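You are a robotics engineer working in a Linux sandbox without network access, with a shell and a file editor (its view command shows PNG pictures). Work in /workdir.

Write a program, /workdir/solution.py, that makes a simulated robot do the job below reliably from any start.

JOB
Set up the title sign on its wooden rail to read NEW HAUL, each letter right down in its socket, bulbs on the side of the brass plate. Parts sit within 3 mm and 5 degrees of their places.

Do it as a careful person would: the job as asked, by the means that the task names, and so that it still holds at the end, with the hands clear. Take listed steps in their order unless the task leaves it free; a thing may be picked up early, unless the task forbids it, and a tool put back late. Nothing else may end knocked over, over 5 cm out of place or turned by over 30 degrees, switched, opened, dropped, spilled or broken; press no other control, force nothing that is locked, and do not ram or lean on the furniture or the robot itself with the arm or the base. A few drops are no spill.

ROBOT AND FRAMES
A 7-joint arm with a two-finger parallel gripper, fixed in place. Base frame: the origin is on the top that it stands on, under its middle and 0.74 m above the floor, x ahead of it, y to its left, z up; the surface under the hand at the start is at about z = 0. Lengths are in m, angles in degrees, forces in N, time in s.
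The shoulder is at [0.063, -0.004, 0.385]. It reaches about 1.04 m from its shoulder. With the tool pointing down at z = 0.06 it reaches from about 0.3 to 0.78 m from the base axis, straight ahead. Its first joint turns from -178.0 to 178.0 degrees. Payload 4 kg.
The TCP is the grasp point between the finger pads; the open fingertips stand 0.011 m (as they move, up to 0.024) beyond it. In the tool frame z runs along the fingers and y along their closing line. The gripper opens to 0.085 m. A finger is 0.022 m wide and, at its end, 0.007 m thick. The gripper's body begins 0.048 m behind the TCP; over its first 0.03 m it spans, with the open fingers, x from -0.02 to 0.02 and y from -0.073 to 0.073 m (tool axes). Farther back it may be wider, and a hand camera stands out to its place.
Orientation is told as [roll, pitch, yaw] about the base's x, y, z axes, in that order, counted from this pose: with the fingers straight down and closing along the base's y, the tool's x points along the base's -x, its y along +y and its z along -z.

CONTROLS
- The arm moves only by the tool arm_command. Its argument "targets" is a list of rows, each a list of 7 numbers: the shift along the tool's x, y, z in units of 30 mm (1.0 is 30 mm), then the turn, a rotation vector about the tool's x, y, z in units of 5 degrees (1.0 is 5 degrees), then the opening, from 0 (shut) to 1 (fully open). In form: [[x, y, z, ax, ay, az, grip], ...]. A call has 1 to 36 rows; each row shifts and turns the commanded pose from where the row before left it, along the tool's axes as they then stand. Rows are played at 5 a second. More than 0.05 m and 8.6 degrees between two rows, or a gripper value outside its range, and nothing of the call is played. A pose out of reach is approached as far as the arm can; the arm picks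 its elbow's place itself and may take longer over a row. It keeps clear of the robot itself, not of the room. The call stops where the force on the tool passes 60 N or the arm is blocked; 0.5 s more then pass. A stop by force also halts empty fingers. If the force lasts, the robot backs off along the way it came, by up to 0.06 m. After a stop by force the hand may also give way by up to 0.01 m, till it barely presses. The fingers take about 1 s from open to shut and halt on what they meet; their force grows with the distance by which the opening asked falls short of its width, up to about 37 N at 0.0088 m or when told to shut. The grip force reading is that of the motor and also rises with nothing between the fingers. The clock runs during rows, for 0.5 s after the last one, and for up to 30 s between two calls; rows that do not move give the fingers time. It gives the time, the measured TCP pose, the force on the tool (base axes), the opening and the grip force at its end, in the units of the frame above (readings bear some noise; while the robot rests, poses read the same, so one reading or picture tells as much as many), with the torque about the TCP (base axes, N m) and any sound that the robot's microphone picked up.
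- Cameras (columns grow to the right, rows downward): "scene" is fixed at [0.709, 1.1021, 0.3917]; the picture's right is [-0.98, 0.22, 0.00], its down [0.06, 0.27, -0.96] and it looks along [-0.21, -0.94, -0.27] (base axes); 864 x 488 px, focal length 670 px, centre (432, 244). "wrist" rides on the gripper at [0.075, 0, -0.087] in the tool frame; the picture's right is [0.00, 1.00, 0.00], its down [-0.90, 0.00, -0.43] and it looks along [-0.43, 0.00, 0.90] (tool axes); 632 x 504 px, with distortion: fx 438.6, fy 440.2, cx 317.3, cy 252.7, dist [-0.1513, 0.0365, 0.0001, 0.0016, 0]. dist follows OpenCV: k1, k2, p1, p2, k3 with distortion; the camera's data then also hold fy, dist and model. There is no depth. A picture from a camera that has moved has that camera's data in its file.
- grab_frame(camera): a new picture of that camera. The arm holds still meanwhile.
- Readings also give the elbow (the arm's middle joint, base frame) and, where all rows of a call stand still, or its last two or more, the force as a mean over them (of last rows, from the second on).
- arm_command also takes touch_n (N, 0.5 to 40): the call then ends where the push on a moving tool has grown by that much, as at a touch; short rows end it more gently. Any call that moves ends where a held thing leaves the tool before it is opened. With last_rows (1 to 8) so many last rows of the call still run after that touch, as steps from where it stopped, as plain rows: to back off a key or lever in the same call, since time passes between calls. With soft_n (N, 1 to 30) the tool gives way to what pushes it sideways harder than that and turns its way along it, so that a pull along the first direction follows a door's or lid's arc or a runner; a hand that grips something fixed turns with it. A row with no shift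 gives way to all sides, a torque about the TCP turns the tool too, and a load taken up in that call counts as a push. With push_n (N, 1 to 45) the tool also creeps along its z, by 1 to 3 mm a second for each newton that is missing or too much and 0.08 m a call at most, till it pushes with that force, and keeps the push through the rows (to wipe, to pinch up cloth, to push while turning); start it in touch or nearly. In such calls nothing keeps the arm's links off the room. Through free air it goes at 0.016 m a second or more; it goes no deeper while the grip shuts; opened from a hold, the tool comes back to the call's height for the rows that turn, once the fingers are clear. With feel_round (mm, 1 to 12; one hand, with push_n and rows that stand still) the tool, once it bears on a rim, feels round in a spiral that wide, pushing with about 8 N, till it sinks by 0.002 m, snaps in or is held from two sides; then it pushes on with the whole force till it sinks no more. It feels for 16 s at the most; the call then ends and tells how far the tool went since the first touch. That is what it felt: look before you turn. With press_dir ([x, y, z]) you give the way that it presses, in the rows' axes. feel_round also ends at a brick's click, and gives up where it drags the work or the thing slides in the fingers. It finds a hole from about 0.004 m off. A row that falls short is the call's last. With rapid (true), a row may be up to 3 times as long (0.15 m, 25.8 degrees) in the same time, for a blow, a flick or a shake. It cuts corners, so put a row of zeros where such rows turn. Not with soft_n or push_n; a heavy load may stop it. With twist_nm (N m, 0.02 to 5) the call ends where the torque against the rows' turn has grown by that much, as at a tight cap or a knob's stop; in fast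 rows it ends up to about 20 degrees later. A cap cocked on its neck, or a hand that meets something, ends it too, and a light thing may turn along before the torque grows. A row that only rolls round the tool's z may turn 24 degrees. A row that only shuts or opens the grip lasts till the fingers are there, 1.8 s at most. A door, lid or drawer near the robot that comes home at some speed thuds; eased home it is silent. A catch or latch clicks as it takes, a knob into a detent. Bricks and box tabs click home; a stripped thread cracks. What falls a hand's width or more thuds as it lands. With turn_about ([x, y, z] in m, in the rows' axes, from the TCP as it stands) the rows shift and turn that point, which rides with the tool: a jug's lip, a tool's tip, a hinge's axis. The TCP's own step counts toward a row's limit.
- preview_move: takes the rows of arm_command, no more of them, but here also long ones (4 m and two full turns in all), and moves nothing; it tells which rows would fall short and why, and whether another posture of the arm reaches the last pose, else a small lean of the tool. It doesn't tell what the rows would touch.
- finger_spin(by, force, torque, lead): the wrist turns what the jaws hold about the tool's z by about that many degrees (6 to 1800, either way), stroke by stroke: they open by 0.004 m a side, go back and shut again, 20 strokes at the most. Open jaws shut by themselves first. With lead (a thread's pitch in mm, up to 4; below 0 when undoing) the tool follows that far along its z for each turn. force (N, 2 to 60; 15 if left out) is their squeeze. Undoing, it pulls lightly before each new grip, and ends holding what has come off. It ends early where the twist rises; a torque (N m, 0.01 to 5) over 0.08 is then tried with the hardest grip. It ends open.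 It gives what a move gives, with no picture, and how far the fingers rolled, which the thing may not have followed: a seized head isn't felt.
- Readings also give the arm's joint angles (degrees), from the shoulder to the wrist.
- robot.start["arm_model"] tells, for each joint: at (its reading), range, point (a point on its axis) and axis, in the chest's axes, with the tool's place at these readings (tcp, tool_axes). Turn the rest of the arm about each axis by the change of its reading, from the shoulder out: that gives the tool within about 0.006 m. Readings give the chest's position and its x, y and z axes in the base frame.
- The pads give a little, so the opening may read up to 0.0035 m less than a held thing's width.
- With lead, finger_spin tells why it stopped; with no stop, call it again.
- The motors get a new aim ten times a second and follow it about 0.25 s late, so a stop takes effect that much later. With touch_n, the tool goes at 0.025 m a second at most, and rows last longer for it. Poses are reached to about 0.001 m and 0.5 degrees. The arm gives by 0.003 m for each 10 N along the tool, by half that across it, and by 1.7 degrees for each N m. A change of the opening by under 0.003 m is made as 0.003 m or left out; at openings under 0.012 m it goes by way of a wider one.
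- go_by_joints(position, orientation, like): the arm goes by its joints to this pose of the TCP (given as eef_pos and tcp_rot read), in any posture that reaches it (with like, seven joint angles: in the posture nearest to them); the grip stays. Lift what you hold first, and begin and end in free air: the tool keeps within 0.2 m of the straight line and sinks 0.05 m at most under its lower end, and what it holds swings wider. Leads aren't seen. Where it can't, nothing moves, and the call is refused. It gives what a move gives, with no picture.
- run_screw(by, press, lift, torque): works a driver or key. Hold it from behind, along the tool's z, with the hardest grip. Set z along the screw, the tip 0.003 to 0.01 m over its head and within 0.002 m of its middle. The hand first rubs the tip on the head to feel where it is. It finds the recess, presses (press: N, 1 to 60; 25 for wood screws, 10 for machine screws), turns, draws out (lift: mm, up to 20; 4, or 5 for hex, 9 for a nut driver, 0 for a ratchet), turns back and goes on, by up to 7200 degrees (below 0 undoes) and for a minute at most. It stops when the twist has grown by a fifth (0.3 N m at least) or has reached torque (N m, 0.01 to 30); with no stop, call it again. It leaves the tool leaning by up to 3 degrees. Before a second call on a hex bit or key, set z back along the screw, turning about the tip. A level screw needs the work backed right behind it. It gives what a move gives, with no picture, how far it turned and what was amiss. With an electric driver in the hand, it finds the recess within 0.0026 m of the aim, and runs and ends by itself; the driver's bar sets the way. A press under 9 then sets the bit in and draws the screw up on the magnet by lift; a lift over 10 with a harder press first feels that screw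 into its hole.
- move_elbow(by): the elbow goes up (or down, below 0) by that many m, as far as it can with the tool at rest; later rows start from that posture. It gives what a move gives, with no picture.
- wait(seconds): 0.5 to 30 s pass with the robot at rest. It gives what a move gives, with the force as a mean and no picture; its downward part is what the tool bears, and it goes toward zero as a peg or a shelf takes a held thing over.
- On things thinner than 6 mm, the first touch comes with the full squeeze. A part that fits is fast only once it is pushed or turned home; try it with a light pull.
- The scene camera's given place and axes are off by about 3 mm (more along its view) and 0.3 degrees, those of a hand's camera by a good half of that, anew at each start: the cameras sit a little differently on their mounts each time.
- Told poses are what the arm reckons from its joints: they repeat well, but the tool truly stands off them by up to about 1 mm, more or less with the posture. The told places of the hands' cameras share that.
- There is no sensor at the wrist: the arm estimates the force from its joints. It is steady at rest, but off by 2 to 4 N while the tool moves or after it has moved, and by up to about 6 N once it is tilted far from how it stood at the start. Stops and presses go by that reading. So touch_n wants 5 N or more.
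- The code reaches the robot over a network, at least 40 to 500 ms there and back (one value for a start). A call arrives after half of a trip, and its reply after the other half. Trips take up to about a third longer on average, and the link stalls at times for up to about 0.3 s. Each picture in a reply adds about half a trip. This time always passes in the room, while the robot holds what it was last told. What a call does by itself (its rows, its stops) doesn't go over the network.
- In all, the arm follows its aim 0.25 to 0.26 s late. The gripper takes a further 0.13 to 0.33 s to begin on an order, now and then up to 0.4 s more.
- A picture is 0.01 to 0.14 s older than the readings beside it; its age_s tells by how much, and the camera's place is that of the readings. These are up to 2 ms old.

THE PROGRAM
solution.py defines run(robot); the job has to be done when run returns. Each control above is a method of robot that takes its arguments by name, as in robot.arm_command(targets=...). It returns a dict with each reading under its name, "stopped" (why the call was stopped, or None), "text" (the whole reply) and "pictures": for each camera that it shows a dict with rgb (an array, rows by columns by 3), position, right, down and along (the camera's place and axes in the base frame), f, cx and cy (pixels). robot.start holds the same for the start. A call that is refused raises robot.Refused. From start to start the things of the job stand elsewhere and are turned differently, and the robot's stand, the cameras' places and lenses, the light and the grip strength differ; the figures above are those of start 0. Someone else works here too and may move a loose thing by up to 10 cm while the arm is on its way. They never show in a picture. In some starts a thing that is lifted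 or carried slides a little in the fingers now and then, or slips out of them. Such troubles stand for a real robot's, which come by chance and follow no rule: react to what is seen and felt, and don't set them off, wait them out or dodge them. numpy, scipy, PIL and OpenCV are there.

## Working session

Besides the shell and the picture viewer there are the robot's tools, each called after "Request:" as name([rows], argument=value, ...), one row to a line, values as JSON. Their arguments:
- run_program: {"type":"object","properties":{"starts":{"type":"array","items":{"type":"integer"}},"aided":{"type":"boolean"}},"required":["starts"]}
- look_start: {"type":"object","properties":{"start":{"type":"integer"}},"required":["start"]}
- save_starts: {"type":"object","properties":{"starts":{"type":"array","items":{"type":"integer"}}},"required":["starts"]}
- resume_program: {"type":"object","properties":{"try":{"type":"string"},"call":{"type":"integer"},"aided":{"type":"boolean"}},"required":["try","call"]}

Start 0 reads:
clock: 0.0
eef_pos: [0.3862, 0.3401, 0.3201]
tcp_rot: [0.0, 0.0, 0.0]
wrist_force: [0.0, 0.0, 0.0]
moment: [0.0, 0.0, 0.0]
gripper_width: 0.0853
grip_force: 0.1
joint angles: [40.4, 26.7, -8.5, 88.4, 4.2, 65.2, 130.2]
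elbow: [0.2068, 0.1181, 0.7611]
chest position: [0.0001, -0.0, 0.3848]
chest axes: [[1.0, 0.0, 0.0], [0.0, 1.0, 0.0], [0.0, 0.0, 1.0]]
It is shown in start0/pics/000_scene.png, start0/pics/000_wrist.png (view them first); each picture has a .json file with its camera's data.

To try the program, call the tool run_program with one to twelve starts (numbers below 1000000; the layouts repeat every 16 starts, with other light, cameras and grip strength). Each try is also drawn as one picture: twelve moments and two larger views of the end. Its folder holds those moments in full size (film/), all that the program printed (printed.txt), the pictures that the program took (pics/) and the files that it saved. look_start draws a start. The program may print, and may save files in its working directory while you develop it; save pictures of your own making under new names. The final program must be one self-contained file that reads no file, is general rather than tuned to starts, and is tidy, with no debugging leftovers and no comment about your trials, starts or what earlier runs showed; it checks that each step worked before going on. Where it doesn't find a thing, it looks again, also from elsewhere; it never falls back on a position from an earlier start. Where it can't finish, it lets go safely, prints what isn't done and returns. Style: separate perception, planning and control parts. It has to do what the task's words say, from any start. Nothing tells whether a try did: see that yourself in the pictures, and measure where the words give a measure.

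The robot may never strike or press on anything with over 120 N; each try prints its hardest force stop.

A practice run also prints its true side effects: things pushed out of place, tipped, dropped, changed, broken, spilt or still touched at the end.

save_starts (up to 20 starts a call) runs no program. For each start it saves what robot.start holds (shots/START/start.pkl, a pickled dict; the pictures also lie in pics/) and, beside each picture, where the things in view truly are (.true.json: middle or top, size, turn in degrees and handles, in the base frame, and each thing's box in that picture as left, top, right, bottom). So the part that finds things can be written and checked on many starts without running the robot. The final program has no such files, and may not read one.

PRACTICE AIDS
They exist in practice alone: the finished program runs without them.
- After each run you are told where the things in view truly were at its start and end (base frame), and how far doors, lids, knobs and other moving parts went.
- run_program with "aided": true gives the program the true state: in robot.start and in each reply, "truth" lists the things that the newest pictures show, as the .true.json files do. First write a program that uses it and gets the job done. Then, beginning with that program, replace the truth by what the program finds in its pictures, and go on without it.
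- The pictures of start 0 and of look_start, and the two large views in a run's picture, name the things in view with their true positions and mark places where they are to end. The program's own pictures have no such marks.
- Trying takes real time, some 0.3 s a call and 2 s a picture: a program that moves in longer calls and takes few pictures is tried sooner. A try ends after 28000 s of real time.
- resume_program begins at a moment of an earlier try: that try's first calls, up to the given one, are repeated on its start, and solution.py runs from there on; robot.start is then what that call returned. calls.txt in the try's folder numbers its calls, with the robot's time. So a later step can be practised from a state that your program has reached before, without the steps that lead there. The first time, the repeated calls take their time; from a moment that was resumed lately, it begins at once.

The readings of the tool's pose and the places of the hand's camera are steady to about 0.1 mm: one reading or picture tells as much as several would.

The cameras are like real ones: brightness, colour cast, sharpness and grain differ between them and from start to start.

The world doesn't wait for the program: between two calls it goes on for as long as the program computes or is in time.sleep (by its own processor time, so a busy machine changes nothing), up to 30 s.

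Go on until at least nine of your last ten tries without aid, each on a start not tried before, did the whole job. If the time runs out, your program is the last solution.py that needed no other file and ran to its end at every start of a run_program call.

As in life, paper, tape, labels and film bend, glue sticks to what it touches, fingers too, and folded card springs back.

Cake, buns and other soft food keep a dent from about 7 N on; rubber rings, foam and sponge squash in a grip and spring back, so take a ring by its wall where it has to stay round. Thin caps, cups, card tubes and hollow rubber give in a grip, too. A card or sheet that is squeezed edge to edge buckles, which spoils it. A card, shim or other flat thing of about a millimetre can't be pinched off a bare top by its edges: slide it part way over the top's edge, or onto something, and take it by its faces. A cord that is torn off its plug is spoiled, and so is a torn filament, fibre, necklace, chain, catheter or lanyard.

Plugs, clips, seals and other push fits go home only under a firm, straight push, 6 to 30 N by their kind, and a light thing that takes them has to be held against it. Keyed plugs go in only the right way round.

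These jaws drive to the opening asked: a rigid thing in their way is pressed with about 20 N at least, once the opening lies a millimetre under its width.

```bash
cd /workdir; ls -laR . | head -50; cat start0/pics/*.json; nproc; free -g; python3 -c "import sys,cv2,scipy,numpy;print(sys.version,cv2.__version__,scipy.__version__,numpy.__version__)"
```

```text
.:
total 16
drwxr-xr-x  4 agent agent 4096 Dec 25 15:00 .
drwxr-xr-x 22 root  root  4096 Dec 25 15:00 ..
drwxr-xr-x  2 agent agent 4096 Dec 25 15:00 pics
drwxr-xr-x  3 agent agent 4096 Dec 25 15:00 start0

./pics:
total 8
drwxr-xr-x 2 agent agent 4096 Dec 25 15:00 .
drwxr-xr-x 4 agent agent 4096 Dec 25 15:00 ..

./start0:
total 12
drwxr-xr-x 3 agent agent 4096 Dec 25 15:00 .
drwxr-xr-x 4 agent agent 4096 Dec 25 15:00 ..
drwxr-xr-x 2 agent agent 4096 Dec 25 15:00 pics

./start0/pics:
total 956
drwxr-xr-x 2 agent agent   4096 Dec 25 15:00 .
drwxr-xr-x 3 agent agent   4096 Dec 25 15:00 ..
-rw-r--r-- 1 agent agent    197 Jan  1  1970 000_scene.json
-rw-r--r-- 1 agent agent 578355 Jan  1  1970 000_scene.png
-rw-r--r-- 1 agent agent    272 Jan  1  1970 000_wrist.json
-rw-r--r-- 1 agent agent 379049 Jan  1  1970 000_wrist.png
{"position": [0.709, 1.1021, 0.3917], "right": [-0.9766, 0.2152, 0.0], "down": [0.0592, 0.2685, -0.9615], "along": [-0.2069, -0.9389, -0.2749], "f": 670.4, "cx": 432.0, "cy": 244.0, "age_s": 0.047}{"position": [0.3121, 0.3401, 0.4074], "right": [0.0005, 1.0, 0.001], "down": [0.9029, -0.0009, 0.4299], "along": [0.4299, 0.0006, -0.9029], "f": 438.6, "cx": 317.3, "cy": 252.7, "fy": 440.2, "dist": [-0.1513, 0.0365, 0.0001, 0.0016, 0], "model": "radial", "age_s": 0.048}2
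               total        used        free      shared  buff/cache   available
Mem:               3           0           3           0           0           3
Swap:              0           0           0
3.13.15 (main, Aug  5 2026, 12:25:43) [GCC 15.3.0] 4.12.0 1.16.1 2.3.5
```

View /workdir/start0/pics/000_scene.png

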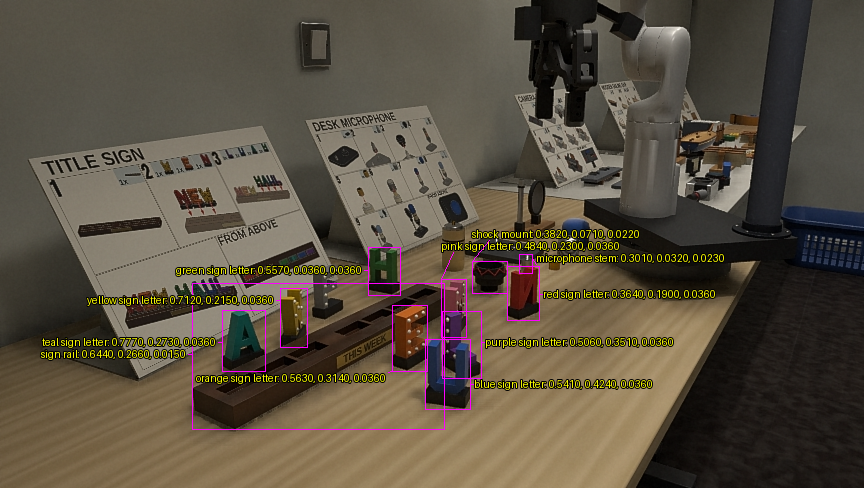

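View /workdir/start0/pics/000_wrist.png

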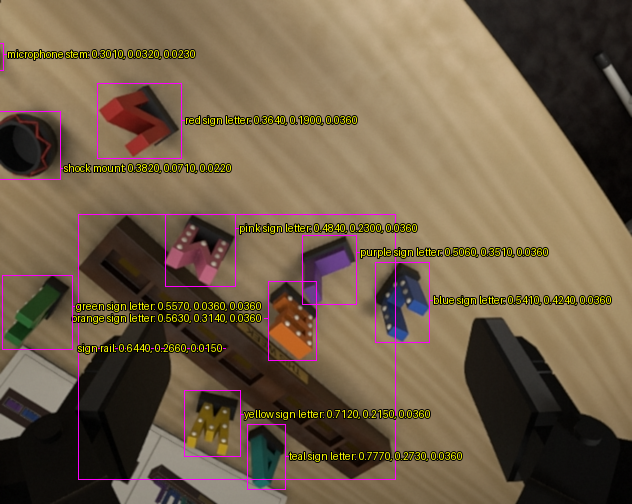

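Request:
save_starts(starts=[0,1,2,3,4,5,6,7,8,9,10,11,12,13,14,15])

```text
shots/0: start.pkl, pics/000_scene.true.json, pics/000_wrist.true.json
shots/1: start.pkl, pics/000_scene.true.json, pics/000_wrist.true.json
shots/2: start.pkl, pics/000_scene.true.json, pics/000_wrist.true.json
shots/3: start.pkl, pics/000_scene.true.json, pics/000_wrist.true.json
shots/4: start.pkl, pics/000_scene.true.json, pics/000_wrist.true.json
shots/5: start.pkl, pics/000_scene.true.json, pics/000_wrist.true.json
shots/6: start.pkl, pics/000_scene.true.json, pics/000_wrist.true.json
shots/7: start.pkl, pics/000_scene.true.json, pics/000_wrist.true.json
shots/8: start.pkl, pics/000_scene.true.json, pics/000_wrist.true.json
shots/9: start.pkl, pics/000_scene.true.json, pics/000_wrist.true.json
shots/10: start.pkl, pics/000_scene.true.json, pics/000_wrist.true.json
shots/11: start.pkl, pics/000_scene.true.json, pics/000_wrist.true.json
shots/12: start.pkl, pics/000_scene.true.json, pics/000_wrist.true.json
shots/13: start.pkl, pics/000_scene.true.json, pics/000_wrist.true.json
shots/14: start.pkl, pics/000_scene.true.json, pics/000_wrist.true.json
shots/15: start.pkl, pics/000_scene.true.json, pics/000_wrist.true.json
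```

```bash
cd /workdir; ls -R shots/0; cat shots/0/pics/000_scene.true.json; echo; cat shots/0/pics/000_wrist.true.json; python3 -c "
import pickle
s=pickle.load(open('shots/0/start.pkl','rb'))
for k,v in s.items():
    if k=='pictures':
        for c,p in v.items(): print(c,{a:(b if a!='rgb' else b.shape) for a,b in p.items()})
    else: print(k,repr(v))
"
```

```text
shots/0:
pics
start.pkl

shots/0/pics:
000_scene.json
000_scene.png
000_scene.true.json
000_wrist.json
000_wrist.png
000_wrist.true.json
{"time_s": 0.0, "things": [{"name": "sign rail", "centre": [0.644, 0.266, 0.015], "size": [0.43, 0.07, 0.03], "yaw": -138.0, "tilt": 0, "foot_top_z": [0.0, 0.03], "box": [192, 283, 444, 429]}, {"name": "red sign letter", "centre": [0.364, 0.19, 0.036], "size": [0.048, 0.024, 0.072], "yaw": 31.0, "tilt": 0, "foot_top_z": [0.0, 0.072], "box": [507, 266, 539, 320]}, {"name": "orange sign letter", "centre": [0.563, 0.314, 0.036], "size": [0.048, 0.024, 0.072], "yaw": -138.0, "tilt": 0, "foot_top_z": [0.0, 0.072], "box": [392, 305, 427, 371]}, {"name": "yellow sign letter", "centre": [0.712, 0.215, 0.036], "size": [0.048, 0.024, 0.072], "yaw": -107.0, "tilt": 0, "foot_top_z": [0.0, 0.072], "box": [280, 288, 307, 347]}, {"name": "green sign letter", "centre": [0.557, 0.036, 0.036], "size": [0.048, 0.024, 0.072], "yaw": -41.0, "tilt": 0, "foot_top_z": [0.0, 0.072], "box": [368, 247, 400, 295]}, {"name": "teal sign letter", "centre": [0.777, 0.273, 0.036], "size": [0.048, 0.024, 0.072], "yaw": 34.0, "tilt": 0, "foot_top_z": [0.0, 0.072], "box": [222, 310, 265, 371]}, {"name": "blue sign letter", "centre": [0.541, 0.424, 0.036], "size": [0.048, 0.024, 0.072], "yaw": -29.0, "tilt": 0, "foot_top_z": [0.0, 0.072], "box": [425, 339, 470, 409]}, {"name": "purple sign letter", "centre":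 [0.506, 0.351, 0.036], "size": [0.048, 0.024, 0.072], "yaw": 114.0, "tilt": 0, "foot_top_z": [0.0, 0.072], "box": [442, 311, 481, 378]}, {"name": "pink sign letter", "centre": [0.484, 0.23, 0.036], "size": [0.048, 0.024, 0.072], "yaw": -120.0, "tilt": 0, "foot_top_z": [0.0, 0.072], "box": [441, 279, 466, 337]}, {"name": "shock mount", "centre": [0.382, 0.071, 0.022], "size": [0.058, 0.058, 0.044], "yaw": -135.0, "tilt": 0, "foot_top_z": [0.0, 0.044], "box": [472, 261, 507, 293]}, {"name": "microphone stem", "centre": [0.301, 0.032, 0.023], "size": [0.027, 0.027, 0.046], "yaw": -135.0, "tilt": 0, "foot_top_z": [0.0, 0.046], "box": [519, 254, 532, 273]}]}
{"time_s": 0.0, "things": [{"name": "sign rail", "centre": [0.644, 0.266, 0.015], "size": [0.43, 0.07, 0.03], "yaw": -138.0, "tilt": 0, "foot_top_z": [0.0, 0.03], "box": [78, 214, 395, 479]}, {"name": "red sign letter", "centre": [0.364, 0.19, 0.036], "size": [0.048, 0.024, 0.072], "yaw": 31.0, "tilt": 0, "foot_top_z": [0.0, 0.072], "box": [97, 83, 181, 158]}, {"name": "orange sign letter", "centre": [0.563, 0.314, 0.036], "size": [0.048, 0.024, 0.072], "yaw": -138.0, "tilt": 0, "foot_top_z": [0.0, 0.072], "box": [268, 281, 316, 360]}, {"name": "yellow sign letter", "centre": [0.712, 0.215, 0.036], "size": [0.048, 0.024, 0.072], "yaw": -107.0, "tilt": 0, "foot_top_z": [0.0, 0.072], "box": [184, 390, 240, 456]}, {"name": "green sign letter", "centre": [0.557, 0.036, 0.036], "size": [0.048, 0.024, 0.072], "yaw": -41.0, "tilt": 0, "foot_top_z": [0.0, 0.072], "box": [2, 275, 72, 349]}, {"name": "teal sign letter", "centre": [0.777, 0.273, 0.036], "size": [0.048, 0.024, 0.072], "yaw": 34.0, "tilt": 0, "foot_top_z": [0.0, 0.072], "box": [247, 424, 285, 489]}, {"name": "blue sign letter", "centre": [0.541, 0.424, 0.036], "size":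 [0.048, 0.024, 0.072], "yaw": -29.0, "tilt": 0, "foot_top_z": [0.0, 0.072], "box": [375, 262, 429, 342]}, {"name": "purple sign letter", "centre": [0.506, 0.351, 0.036], "size": [0.048, 0.024, 0.072], "yaw": 114.0, "tilt": 0, "foot_top_z": [0.0, 0.072], "box": [302, 235, 356, 304]}, {"name": "pink sign letter", "centre": [0.484, 0.23, 0.036], "size": [0.048, 0.024, 0.072], "yaw": -120.0, "tilt": 0, "foot_top_z": [0.0, 0.072], "box": [165, 214, 235, 286]}, {"name": "shock mount", "centre": [0.382, 0.071, 0.022], "size": [0.058, 0.058, 0.044], "yaw": -135.0, "tilt": 0, "foot_top_z": [0.0, 0.044], "box": [-11, 111, 60, 179]}, {"name": "microphone stem", "centre": [0.301, 0.032, 0.023], "size": [0.027, 0.027, 0.046], "yaw": -135.0, "tilt": 0, "foot_top_z": [0.0, 0.046], "box": [-6, 43, 3, 70]}]}stopped None
text 'clock: 0.0\neef_pos: [0.3862, 0.3401, 0.3201]\ntcp_rot: [0.0, 0.0, 0.0]\nwrist_force: [0.0, 0.0, 0.0]\nmoment: [0.0, 0.0, 0.0]\ngripper_width: 0.0853\ngrip_force: 0.1\njoint angles: [40.4, 26.7, -8.5, 88.4, 4.2, 65.2, 130.2]\nelbow: [0.2068, 0.1181, 0.7611]\nchest position: [0.0001, -0.0, 0.3848]\nchest axes: [[1.0, 0.0, 0.0], [0.0, 1.0, 0.0], [0.0, 0.0, 1.0]]'
clock 0.0
eef_pos [0.3862, 0.3401, 0.3201]
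tcp_rot [0.0, 0.0, 0.0]
wrist_force [0.0, 0.0, 0.0]
moment [0.0, 0.0, 0.0]
gripper_width 0.0853
grip_force 0.1
joint angles [40.4, 26.7, -8.5, 88.4, 4.2, 65.2, 130.2]
elbow [0.2068, 0.1181, 0.7611]
chest position [0.0001, -0.0, 0.3848]
chest axes [[1.0, 0.0, 0.0], [0.0, 1.0, 0.0], [0.0, 0.0, 1.0]]
scene {'position': array([0.709 , 1.1021, 0.3917]), 'right': array([-0.9766,  0.2152,  0.    ]), 'down': array([ 0.0592,  0.2685, -0.9615]), 'along': array([-0.2069, -0.9389, -0.2749]), 'f': 670.4, 'cx': 432.0, 'cy': 244.0, 'age_s': 0.047, 'rgb': (488, 864, 3)}
wrist {'position': array([0.3121, 0.3401, 0.4074]), 'right': array([5.e-04, 1.e+00, 1.e-03]), 'down': array([ 9.029e-01, -9.000e-04,  4.299e-01]), 'along': array([ 4.299e-01,  6.000e-04, -9.029e-01]), 'f': 438.6, 'cx': 317.3, 'cy': 252.7, 'fy': 440.2, 'dist': array([-1.513e-01,  3.650e-02,  1.000e-04,  1.600e-03,  0.000e+00]), 'model': 'radial', 'age_s': 0.048, 'rgb': (504, 632, 3)}
arm_model {'at': [40.41, 26.7, -8.48, 88.4, 4.2, 65.19, 130.23], 'range': [[-175.0, 175.0], [-126.0, 126.0], [-175.0, 175.0], [2.0, 145.0], [-175.0, 175.0], [-117.0, 117.0], [-175.0, 175.0]], 'point': [[0.06, 0.0, -0.1283], [0.0635, -0.0041, 0.0], [0.1396, 0.0523, 0.188], [0.2068, 0.1179, 0.3763], [0.3244, 0.2666, 0.2894], [0.3863, 0.3401, 0.2449], [0.3863, 0.3402, 0.0775]], 'axis': [[0.0, 0.0, 1.0], [-0.6483, 0.7614, 0.0], [-0.3421, -0.2913, -0.8934], [-0.7415, 0.6677, 0.0663], [-0.5865, -0.693, 0.4194], [-0.7634, 0.646, -0.0002], [-0.0003, -0.0001, 1.0]], 'slides': [False, False, False, False, False, False, False], 'tcp': [0.3863, 0.3402, -0.0646], 'tool_axes': [[-1.0, 0.0001, -0.0003], [0.0001, 1.0, 0.0001], [0.0003, 0.0001, -1.0]]}
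```

```bash
cd /workdir; mkdir -p v; python3 -c "
import pickle,cv2,json,numpy as np
S=[pickle.load(open(f'shots/{i}/start.pkl','rb')) for i in range(16)]
for i,s in enumerate(S):
    print(i,s['eef_pos'],s['tcp_rot'],s['joint angles'],s['chest position'],s['pictures']['scene']['position'],s['pictures']['scene']['f'],s['pictures']['wrist']['f'],s['pictures']['wrist']['dist'])
    T={}
    for c in ['scene','wrist']:
        for t in json.load(open(f'shots/{i}/pics/000_{c}.true.json'))['things']: T[t['name']]=t
    for t in T.values(): print('    ',t['name'],t['centre'],t['size'],t['yaw'],t['tilt'])
for k in range(4):
    im=np.vstack([np.hstack([S[4*k+2*r+c]['pictures']['scene']['rgb'] for c in range(2)]) for r in range(2)])
    cv2.imwrite(f'v/scene{k}.png',im[...,::-1])
    im=np.vstack([np.hstack([S[4*k+2*r+c]['pictures']['wrist']['rgb'] for c in range(2)]) for r in range(2)])
    cv2.imwrite(f'v/wrist{k}.png',im[...,::-1])
im=S[0]['pictures']['scene']['rgb'][110:440,20:560]
cv2.imwrite('v/z.png',cv2.resize(im,None,fx=3,fy=3,interpolation=cv2.INTER_CUBIC)[...,::-1])
"
```

```text
0 [0.3862, 0.3401, 0.3201] [0.0, 0.0, 0.0] [40.4, 26.7, -8.5, 88.4, 4.2, 65.2, 130.2] [0.0001, -0.0, 0.3848] [0.709  1.1021 0.3917] 670.4 438.6 [-1.513e-01  3.650e-02  1.000e-04  1.600e-03  0.000e+00]
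     sign rail [0.644, 0.266, 0.015] [0.43, 0.07, 0.03] -138.0 0
     red sign letter [0.364, 0.19, 0.036] [0.048, 0.024, 0.072] 31.0 0
     orange sign letter [0.563, 0.314, 0.036] [0.048, 0.024, 0.072] -138.0 0
     yellow sign letter [0.712, 0.215, 0.036] [0.048, 0.024, 0.072] -107.0 0
     green sign letter [0.557, 0.036, 0.036] [0.048, 0.024, 0.072] -41.0 0
     teal sign letter [0.777, 0.273, 0.036] [0.048, 0.024, 0.072] 34.0 0
     blue sign letter [0.541, 0.424, 0.036] [0.048, 0.024, 0.072] -29.0 0
     purple sign letter [0.506, 0.351, 0.036] [0.048, 0.024, 0.072] 114.0 0
     pink sign letter [0.484, 0.23, 0.036] [0.048, 0.024, 0.072] -120.0 0
     shock mount [0.382, 0.071, 0.022] [0.058, 0.058, 0.044] -135.0 0
     microphone stem [0.301, 0.032, 0.023] [0.027, 0.027, 0.046] -135.0 0
1 [0.5181, -0.1645, 0.299] [-0.1, 0.0, 0.0] [6.3, 33.5, 42.3, 88.8, -23.7, 67.0, -139.5] [-0.0001, -0.0001, 0.3848] [0.3838 0.5277 1.3982] 670.4 438.6 [-1.513e-01  3.650e-02  1.000e-04  1.600e-03  0.000e+00]
     sign rail [0.555, 0.151, 0.015] [0.43, 0.07, 0.03] -135.0 0
     red sign letter [0.313, 0.197, 0.036] [0.048, 0.024, 0.072] 31.0 0
     orange sign letter [0.395, 0.283, 0.036] [0.048, 0.024, 0.072] 8.0 0
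     yellow sign letter [0.661, 0.096, 0.036] [0.048, 0.024, 0.072] 107.0 0
     green sign letter [0.518, -0.004, 0.036] [0.048, 0.024, 0.072] -168.0 0
     teal sign letter [0.779, 0.318, 0.036] [0.048, 0.024, 0.072] 97.0 0
     blue sign letter [0.655, 0.409, 0.036] [0.048, 0.024, 0.072] 20.0 0
     purple sign letter [0.534, 0.288, 0.036] [0.048, 0.024, 0.072] -176.0 0
     microphone body [0.343, -0.124, 0.046] [0.042, 0.042, 0.092] -135.0 0
     microphone leaflet [0.409, -0.381, 0.133] [0.42, 0.193, 0.265] -135.0 0
     grey sign letter [0.587, 0.049, 0.036] [0.048, 0.024, 0.072] -130.0 0
     shock mount [0.311, 0.0, 0.022] [0.058, 0.058, 0.044] -135.0 0
     sign leaflet [0.796, 0.006, 0.133] [0.42, 0.193, 0.265] -134.0 0
     microphone base [0.222, -0.193, 0.016] [0.11, 0.143, 0.032] -135.0 0
     microphone stem [0.23, -0.039, 0.023] [0.027, 0.027, 0.046] -135.0 0
     pink sign letter [0.414, 0.159, 0.036] [0.048, 0.024, 0.072] -120.0 0
2 [0.5057, -0.1222, 0.2889] [0.0, 0.0, -0.1] [12.2, 31.2, 42.5, 94.7, -23.1, 63.2, -143.2] [-0.0001, 0.0001, 0.3848] [0.4999 0.9297 0.4963] 670.4 438.6 [-1.513e-01  3.650e-02  1.000e-04  1.600e-03  0.000e+00]
     sign rail [0.528, 0.097, 0.015] [0.43, 0.07, 0.03] -136.0 0
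     red sign letter [0.288, 0.011, 0.036] [0.048, 0.024, 0.072] 23.0 0
     orange sign letter [0.442, 0.253, 0.036] [0.048, 0.024, 0.072] -92.0 0
     yellow sign letter [0.582, 0.004, 0.036] [0.048, 0.024, 0.072] 157.0 0
     green sign letter [0.445, -0.14, 0.036] [0.048, 0.024, 0.072] -125.0 0
     teal sign letter [0.694, 0.146, 0.036] [0.048, 0.024, 0.072] -152.0 0
     blue sign letter [0.519, 0.315, 0.036] [0.048, 0.024, 0.072] -75.0 0
     purple sign letter [0.345, 0.178, 0.036] [0.048, 0.024, 0.072] -73.0 0
     sign leaflet [0.678, -0.112, 0.133] [0.42, 0.193, 0.265] -135.0 0
     grey sign letter [0.516, -0.021, 0.036] [0.048, 0.024, 0.072] -130.0 0
     microphone body [0.272, -0.195, 0.046] [0.042, 0.042, 0.092] -135.0 0
     pink sign letter [0.343, 0.088, 0.036] [0.048, 0.024, 0.072] -120.0 0
     shock mount [0.24, -0.071, 0.022] [0.058, 0.058, 0.044] -135.0 0
     microphone leaflet [0.338, -0.452, 0.133] [0.42, 0.193, 0.265] -135.0 0
     microphone stem [0.159, -0.11, 0.023] [0.027, 0.027, 0.046] -135.0 0
3 [0.5425, 0.0441, 0.2782] [0.1, -0.2, 0.0] [-28.8, 45.1, -61.4, 88.8, 41.1, 70.8, 140.7] [0.0001, -0.0001, 0.3849] [0.4003 0.9593 0.4436] 670.4 438.6 [-1.513e-01  3.650e-02  1.000e-04  1.600e-03  0.000e+00]
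     sign rail [0.493, 0.129, 0.015] [0.43, 0.07, 0.03] -136.0 0
     red sign letter [0.276, 0.124, 0.036] [0.048, 0.024, 0.072] 24.0 0
     orange sign letter [0.416, 0.256, 0.036] [0.048, 0.024, 0.072] 6.0 0
     yellow sign letter [0.536, 0.064, 0.036] [0.048, 0.024, 0.072] -132.0 0
     green sign letter [0.404, -0.109, 0.036] [0.048, 0.024, 0.072] 19.0 0
     teal sign letter [0.648, 0.085, 0.036] [0.048, 0.024, 0.072] 12.0 0
     blue sign letter [0.512, 0.358, 0.036] [0.048, 0.024, 0.072] -71.0 0
     purple sign letter [0.481, 0.233, 0.036] [0.048, 0.024, 0.072] -161.0 0
     grey sign letter [0.516, -0.021, 0.036] [0.048, 0.024, 0.072] -130.0 0
     sign leaflet [0.683, -0.088, 0.133] [0.42, 0.193, 0.265] -133.0 0
     pink sign letter [0.343, 0.088, 0.036] [0.048, 0.024, 0.072] -120.0 0
     shock mount [0.24, -0.071, 0.022] [0.058, 0.058, 0.044] -135.0 0
     microphone body [0.272, -0.195, 0.046] [0.042, 0.042, 0.092] -135.0 0
4 [0.4484, 0.1011, 0.3549] [0.0, 0.0, 0.0] [-17.4, 21.1, -43.6, 96.8, 15.5, 68.3, 149.9] [-0.0, 0.0002, 0.3848] [0.5642 0.9925 0.3726] 670.4 438.6 [-1.513e-01  3.650e-02  1.000e-04  1.600e-03  0.000e+00]
     sign rail [0.516, 0.12, 0.015] [0.43, 0.07, 0.03] -135.0 0
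     red sign letter [0.283, 0.219, 0.036] [0.048, 0.024, 0.072] 70.0 0
     orange sign letter [0.42, 0.248, 0.036] [0.048, 0.024, 0.072] 150.0 0
     yellow sign letter [0.603, 0.086, 0.036] [0.048, 0.024, 0.072] 109.0 0
     green sign letter [0.493, -0.035, 0.036] [0.048, 0.024, 0.072] -147.0 0
     teal sign letter [0.672, 0.135, 0.036] [0.048, 0.024, 0.072] 168.0 0
     blue sign letter [0.544, 0.275, 0.036] [0.048, 0.024, 0.072] -134.0 0
     purple sign letter [0.476, 0.201, 0.036] [0.048, 0.024, 0.072] 143.0 0
     pink sign letter [0.378, 0.124, 0.036] [0.048, 0.024, 0.072] -120.0 0
     grey sign letter [0.552, 0.014, 0.036] [0.048, 0.024, 0.072] -130.0 0
     shock mount [0.276, -0.035, 0.022] [0.058, 0.058, 0.044] -135.0 0
     sign leaflet [0.738, -0.049, 0.133] [0.42, 0.193, 0.265] -134.0 0
     microphone body [0.308, -0.159, 0.046] [0.042, 0.042, 0.092] -135.0 0
5 [0.5156, 0.1369, 0.278] [0.0, 0.0, 0.1] [-9.2, 36.3, -42.0, 90.7, 26.4, 63.3, 140.7] [0.0, 0.0001, 0.3847] [0.5333 1.0224 0.4129] 670.4 438.6 [-1.513e-01  3.650e-02  1.000e-04  1.600e-03  0.000e+00]
     sign rail [0.543, 0.148, 0.015] [0.43, 0.07, 0.03] -138.0 0
     red sign letter [0.29, 0.202, 0.036] [0.048, 0.024, 0.072] -95.0 0
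     orange sign letter [0.469, 0.237, 0.036] [0.048, 0.024, 0.072] -20.0 0
     yellow sign letter [0.683, 0.151, 0.036] [0.048, 0.024, 0.072] 73.0 0
     green sign letter [0.532, -0.039, 0.036] [0.048, 0.024, 0.072] -130.0 0
     teal sign letter [0.762, 0.231, 0.036] [0.048, 0.024, 0.072] 53.0 0
     blue sign letter [0.585, 0.417, 0.036] [0.048, 0.024, 0.072] -75.0 0
     purple sign letter [0.461, 0.348, 0.036] [0.048, 0.024, 0.072] 144.0 0
     pink sign letter [0.414, 0.159, 0.036] [0.048, 0.024, 0.072] -120.0 0
     grey sign letter [0.587, 0.049, 0.036] [0.048, 0.024, 0.072] -130.0 0
     sign leaflet [0.749, -0.042, 0.133] [0.42, 0.193, 0.265] -135.0 0
     shock mount [0.311, 0.0, 0.022] [0.058, 0.058, 0.044] -135.0 0
     microphone body [0.343, -0.124, 0.046] [0.042, 0.042, 0.092] -135.0 0
     microphone stem [0.23, -0.039, 0.023] [0.027, 0.027, 0.046] -135.0 0
6 [0.272, 0.3325, 0.3534] [0.0, 0.0, 0.0] [53.2, 15.0, -5.2, 99.2, 1.5, 65.8, 121.2] [0.0001, -0.0, 0.3848] [0.5376 1.0102 0.4671] 670.4 438.6 [-1.513e-01  3.650e-02  1.000e-04  1.600e-03  0.000e+00]
     sign rail [0.503, 0.116, 0.015] [0.43, 0.07, 0.03] -138.0 0
     red sign letter [0.246, 0.137, 0.036] [0.048, 0.024, 0.072] -98.0 0
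     orange sign letter [0.495, 0.328, 0.036] [0.048, 0.024, 0.072] -102.0 0
     yellow sign letter [0.692, 0.113, 0.036] [0.048, 0.024, 0.072] -3.0 0
     green sign letter [0.5, -0.028, 0.036] [0.048, 0.024, 0.072] -6.0 0
     teal sign letter [0.743, 0.232, 0.036] [0.048, 0.024, 0.072] 54.0 0
     blue sign letter [0.613, 0.417, 0.036] [0.048, 0.024, 0.072] 7.0 0
     purple sign letter [0.453, 0.222, 0.036] [0.048, 0.024, 0.072] -81.0 0
     pink sign letter [0.378, 0.124, 0.036] [0.048, 0.024, 0.072] -120.0 0
7 [0.4009, 0.3667, 0.2659] [0.0, 0.0, 0.0] [44.7, 33.4, -3.6, 87.5, 2.3, 59.2, 131.1] [-0.0, -0.0001, 0.3847] [0.6721 1.1029 0.3854] 670.4 438.6 [-1.513e-01  3.650e-02  1.000e-04  1.600e-03  0.000e+00]
     sign rail [0.622, 0.226, 0.015] [0.43, 0.07, 0.03] -135.0 0
     red sign letter [0.374, 0.215, 0.036] [0.048, 0.024, 0.072] -158.0 0
     orange sign letter [0.539, 0.383, 0.036] [0.048, 0.024, 0.072] 15.0 0
     yellow sign letter [0.729, 0.182, 0.036] [0.048, 0.024, 0.072] -72.0 0
     green sign letter [0.558, 0.004, 0.036] [0.048, 0.024, 0.072] 145.0 0
     teal sign letter [0.783, 0.248, 0.036] [0.048, 0.024, 0.072] 153.0 0
     blue sign letter [0.588, 0.456, 0.036] [0.048, 0.024, 0.072] -132.0 0
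     purple sign letter [0.47, 0.331, 0.036] [0.048, 0.024, 0.072] 123.0 0
     pink sign letter [0.484, 0.23, 0.036] [0.048, 0.024, 0.072] -120.0 0
     shock mount [0.382, 0.071, 0.022] [0.058, 0.058, 0.044] -135.0 0
     grey sign letter [0.658, 0.12, 0.036] [0.048, 0.024, 0.072] -130.0 0
     microphone stem [0.301, 0.032, 0.023] [0.027, 0.027, 0.046] -135.0 0
8 [0.5779, 0.0224, 0.275] [0.0, -0.1, -0.1] [-29.2, 50.3, -63.2, 81.5, 45.2, 75.6, 143.3] [-0.0, 0.0001, 0.385] [0.5276 1.0336 0.5072] 670.4 438.6 [-1.513e-01  3.650e-02  1.000e-04  1.600e-03  0.000e+00]
     sign rail [0.537, 0.167, 0.015] [0.43, 0.07, 0.03] -138.0 0
     red sign letter [0.338, 0.142, 0.036] [0.048, 0.024, 0.072] -136.0 0
     orange sign letter [0.427, 0.306, 0.036] [0.048, 0.024, 0.072] -86.0 0
     yellow sign letter [0.703, 0.139, 0.036] [0.048, 0.024, 0.072] -59.0 0
     green sign letter [0.527, -0.088, 0.036] [0.048, 0.024, 0.072] -132.0 0
     teal sign letter [0.738, 0.193, 0.036] [0.048, 0.024, 0.072] 169.0 0
     blue sign letter [0.544, 0.301, 0.036] [0.048, 0.024, 0.072] 166.0 0
     purple sign letter [0.501, 0.252, 0.036] [0.048, 0.024, 0.072] -168.0 0
     grey sign letter [0.587, 0.049, 0.036] [0.048, 0.024, 0.072] -130.0 0
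     sign leaflet [0.784, -0.008, 0.133] [0.42, 0.193, 0.265] -135.0 0
     pink sign letter [0.414, 0.159, 0.036] [0.048, 0.024, 0.072] -120.0 0
     microphone body [0.343, -0.124, 0.046] [0.042, 0.042, 0.092] -135.0 0
     shock mount [0.311, 0.0, 0.022] [0.058, 0.058, 0.044] -135.0 0
     microphone stem [0.23, -0.039, 0.023] [0.027, 0.027, 0.046] -135.0 0
9 [0.2235, 0.4583, 0.2494] [0.0, 0.0, 0.0] [66.9, 33.1, -5.2, 91.8, 3.4, 55.3, 106.8] [-0.0001, 0.0001, 0.385] [0.6213 1.1027 0.3151] 670.4 438.6 [-1.513e-01  3.650e-02  1.000e-04  1.600e-03  0.000e+00]
     sign rail [0.596, 0.182, 0.015] [0.43, 0.07, 0.03] -136.0 0
     red sign letter [0.359, 0.182, 0.036] [0.048, 0.024, 0.072] 134.0 0
     orange sign letter [0.454, 0.338, 0.036] [0.048, 0.024, 0.072] 84.0 0
     yellow sign letter [0.687, 0.14, 0.036] [0.048, 0.024, 0.072] 114.0 0
     green sign letter [0.441, -0.059, 0.036] [0.048, 0.024, 0.072] 2.0 0
     teal sign letter [0.803, 0.229, 0.036] [0.048, 0.024, 0.072] 66.0 0
     blue sign letter [0.618, 0.354, 0.036] [0.048, 0.024, 0.072] 171.0 0
     purple sign letter [0.561, 0.334, 0.036] [0.048, 0.024, 0.072] -49.0 0
     pink sign letter [0.449, 0.194, 0.036] [0.048, 0.024, 0.072] -120.0 0
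10 [0.5086, -0.1029, 0.3007] [0.0, 0.0, 0.0] [20.2, 32.7, 52.2, 94.1, -27.6, 67.0, -141.3] [0.0, 0.0001, 0.3848] [0.4006 1.0327 0.5101] 670.4 438.6 [-1.513e-01  3.650e-02  1.000e-04  1.600e-03  0.000e+00]
     sign rail [0.532, 0.151, 0.015] [0.43, 0.07, 0.03] -137.0 0
     red sign letter [0.344, 0.098, 0.036] [0.048, 0.024, 0.072] -173.0 0
     orange sign letter [0.563, 0.308, 0.036] [0.048, 0.024, 0.072] 24.0 0
     yellow sign letter [0.685, 0.122, 0.036] [0.048, 0.024, 0.072] -1.0 0
     green sign letter [0.51, -0.026, 0.036] [0.048, 0.024, 0.072] -167.0 0
     teal sign letter [0.739, 0.215, 0.036] [0.048, 0.024, 0.072] -40.0 0
     blue sign letter [0.426, 0.358, 0.036] [0.048, 0.024, 0.072] 9.0 0
     purple sign letter [0.437, 0.242, 0.036] [0.048, 0.024, 0.072] 164.0 0
     microphone body [0.343, -0.124, 0.046] [0.042, 0.042, 0.092] -135.0 0
     sign leaflet [0.732, -0.056, 0.133] [0.42, 0.193, 0.265] -132.0 0
     grey sign letter [0.587, 0.049, 0.036] [0.048, 0.024, 0.072] -130.0 0
     shock mount [0.311, 0.0, 0.022] [0.058, 0.058, 0.044] -135.0 0
     microphone leaflet [0.409, -0.381, 0.133] [0.42, 0.193, 0.265] -135.0 0
     pink sign letter [0.414, 0.159, 0.036] [0.048, 0.024, 0.072] -120.0 0
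     microphone stem [0.23, -0.039, 0.023] [0.027, 0.027, 0.046] -135.0 0
     microphone base [0.222, -0.193, 0.016] [0.11, 0.143, 0.032] -135.0 0
11 [0.3847, 0.4058, 0.2534] [0.0, 0.0, 0.0] [47.0, 36.7, -7.0, 84.1, 4.9, 59.4, 124.9] [-0.0001, 0.0001, 0.3846] [0.6837 1.0712 0.364 ] 670.4 438.6 [-1.513e-01  3.650e-02  1.000e-04  1.600e-03  0.000e+00]
     sign rail [0.587, 0.191, 0.015] [0.43, 0.07, 0.03] -135.0 0
     red sign letter [0.348, 0.243, 0.036] [0.048, 0.024, 0.072] 1.0 0
     orange sign letter [0.532, 0.321, 0.036] [0.048, 0.024, 0.072] -147.0 0
     yellow sign letter [0.706, 0.142, 0.036] [0.048, 0.024, 0.072] -31.0 0
     green sign letter [0.493, -0.052, 0.036] [0.048, 0.024, 0.072] 78.0 0
     teal sign letter [0.761, 0.207, 0.036] [0.048, 0.024, 0.072] -89.0 0
     blue sign letter [0.542, 0.458, 0.036] [0.048, 0.024, 0.072] -82.0 0
     purple sign letter [0.483, 0.273, 0.036] [0.048, 0.024, 0.072] -26.0 0
     pink sign letter [0.449, 0.194, 0.036] [0.048, 0.024, 0.072] -120.0 0
     shock mount [0.346, 0.035, 0.022] [0.058, 0.058, 0.044] -135.0 0
12 [0.485, 0.2462, 0.3261] [0.0, -0.1, 0.0] [12.7, 31.3, -28.1, 83.2, 15.2, 69.1, 137.3] [-0.0, -0.0002, 0.3849] [0.5227 1.0805 0.436 ] 670.4 438.6 [-1.513e-01  3.650e-02  1.000e-04  1.600e-03  0.000e+00]
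     sign rail [0.551, 0.16, 0.015] [0.43, 0.07, 0.03] -134.0 0
     red sign letter [0.292, 0.099, 0.036] [0.048, 0.024, 0.072] 16.0 0
     orange sign letter [0.41, 0.316, 0.036] [0.048, 0.024, 0.072] -90.0 0
     yellow sign letter [0.678, 0.147, 0.036] [0.048, 0.024, 0.072] -173.0 0
     green sign letter [0.508, -0.013, 0.036] [0.048, 0.024, 0.072] 16.0 0
     teal sign letter [0.771, 0.256, 0.036] [0.048, 0.024, 0.072] 100.0 0
     blue sign letter [0.629, 0.47, 0.036] [0.048, 0.024, 0.072] 11.0 0
     purple sign letter [0.469, 0.25, 0.036] [0.048, 0.024, 0.072] -13.0 0
     pink sign letter [0.414, 0.159, 0.036] [0.048, 0.024, 0.072] -120.0 0
     grey sign letter [0.587, 0.049, 0.036] [0.048, 0.024, 0.072] -130.0 0
     shock mount [0.311, 0.0, 0.022] [0.058, 0.058, 0.044] -135.0 0
     sign leaflet [0.712, -0.038, 0.133] [0.42, 0.193, 0.265] -137.0 0
13 [0.4553, 0.2451, 0.2963] [0.0, 0.0, 0.0] [14.8, 29.6, -25.6, 91.6, 14.0, 62.0, 135.9] [0.0002, 0.0001, 0.3849] [0.5361 1.1082 0.3886] 670.4 438.6 [-1.513e-01  3.650e-02  1.000e-04  1.600e-03  0.000e+00]
     sign rail [0.552, 0.148, 0.015] [0.43, 0.07, 0.03] -135.0 0
     red sign letter [0.329, 0.262, 0.036] [0.048, 0.024, 0.072] -84.0 0
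     orange sign letter [0.612, 0.317, 0.036] [0.048, 0.024, 0.072] 122.0 0
     yellow sign letter [0.655, 0.126, 0.036] [0.048, 0.024, 0.072] -119.0 0
     green sign letter [0.513, -0.013, 0.036] [0.048, 0.024, 0.072] 70.0 0
     teal sign letter [0.699, 0.188, 0.036] [0.048, 0.024, 0.072] -144.0 0
     blue sign letter [0.578, 0.496, 0.036] [0.048, 0.024, 0.072] 158.0 0
     purple sign letter [0.503, 0.334, 0.036] [0.048, 0.024, 0.072] -134.0 0
     pink sign letter [0.414, 0.159, 0.036] [0.048, 0.024, 0.072] -120.0 0
     grey sign letter [0.587, 0.049, 0.036] [0.048, 0.024, 0.072] -130.0 0
     shock mount [0.311, 0.0, 0.022] [0.058, 0.058, 0.044] -135.0 0
     sign leaflet [0.703, -0.025, 0.133] [0.42, 0.193, 0.265] -135.0 0
14 [0.2127, 0.3948, 0.3209] [0.0, 0.0, 0.0] [65.2, 20.5, -4.7, 97.8, 1.9, 61.7, 109.5] [-0.0001, 0.0, 0.3848] [0.507  1.0108 0.4828] 670.4 438.6 [-1.513e-01  3.650e-02  1.000e-04  1.600e-03  0.000e+00]
     sign rail [0.513, 0.142, 0.015] [0.43, 0.07, 0.03] -137.0 0
     red sign letter [0.29, 0.155, 0.036] [0.048, 0.024, 0.072] -30.0 0
     orange sign letter [0.429, 0.291, 0.036] [0.048, 0.024, 0.072] -48.0 0
     yellow sign letter [0.615, 0.096, 0.036] [0.048, 0.024, 0.072] 63.0 0
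     green sign letter [0.454, -0.063, 0.036] [0.048, 0.024, 0.072] 48.0 0
     teal sign letter [0.662, 0.171, 0.036] [0.048, 0.024, 0.072] -123.0 0
     blue sign letter [0.464, 0.387, 0.036] [0.048, 0.024, 0.072] 158.0 0
     purple sign letter [0.466, 0.229, 0.036] [0.048, 0.024, 0.072] -122.0 0
     pink sign letter [0.378, 0.124, 0.036] [0.048, 0.024, 0.072] -120.0 0
15 [0.2241, 0.3597, 0.3084] [0.0, 0.0, 0.0] [61.2, 18.1, -5.3, 104.1, 2.0, 57.9, 112.7] [-0.0001, 0.0, 0.3851] [-0.2091  1.1543  0.5005] 670.4 438.6 [-1.513e-01  3.650e-02  1.000e-04  1.600e-03  0.000e+00]
     sign rail [0.3, 0.493, 0.015] [0.43, 0.07, 0.03] -91.0 0
     red sign letter [0.109, 0.324, 0.036] [0.048, 0.024, 0.072] 132.0 0
     orange sign letter [0.229, 0.661, 0.036] [0.048, 0.024, 0.072] -85.0 0
     yellow sign letter [0.393, 0.529, 0.036] [0.048, 0.024, 0.072] 11.0 0
     green sign letter [0.387, 0.37, 0.036] [0.048, 0.024, 0.072] 150.0 0
     teal sign letter [0.394, 0.691, 0.036] [0.048, 0.024, 0.072] -20.0 0
     blue sign letter [0.136, 0.603, 0.036] [0.048, 0.024, 0.072] -81.0 0
     purple sign letter [0.13, 0.486, 0.036] [0.048, 0.024, 0.072] 113.0 0
     pink sign letter [0.18, 0.405, 0.036] [0.048, 0.024, 0.072] -75.0 0
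     shock mount [0.22, 0.22, 0.022] [0.058, 0.058, 0.044] -90.0 0
     grey sign letter [0.38, 0.45, 0.036] [0.048, 0.024, 0.072] -85.0 0
     microphone body [0.33, 0.155, 0.046] [0.042, 0.042, 0.092] -90.0 0
     microphone stem [0.19, 0.135, 0.023] [0.027, 0.027, 0.046] -90.0 0
     microphone capsule [0.17, 0.055, 0.009] [0.021, 0.021, 0.018] -90.0 0
     sign leaflet [0.564, 0.533, 0.133] [0.42, 0.193, 0.265] -90.0 0
```

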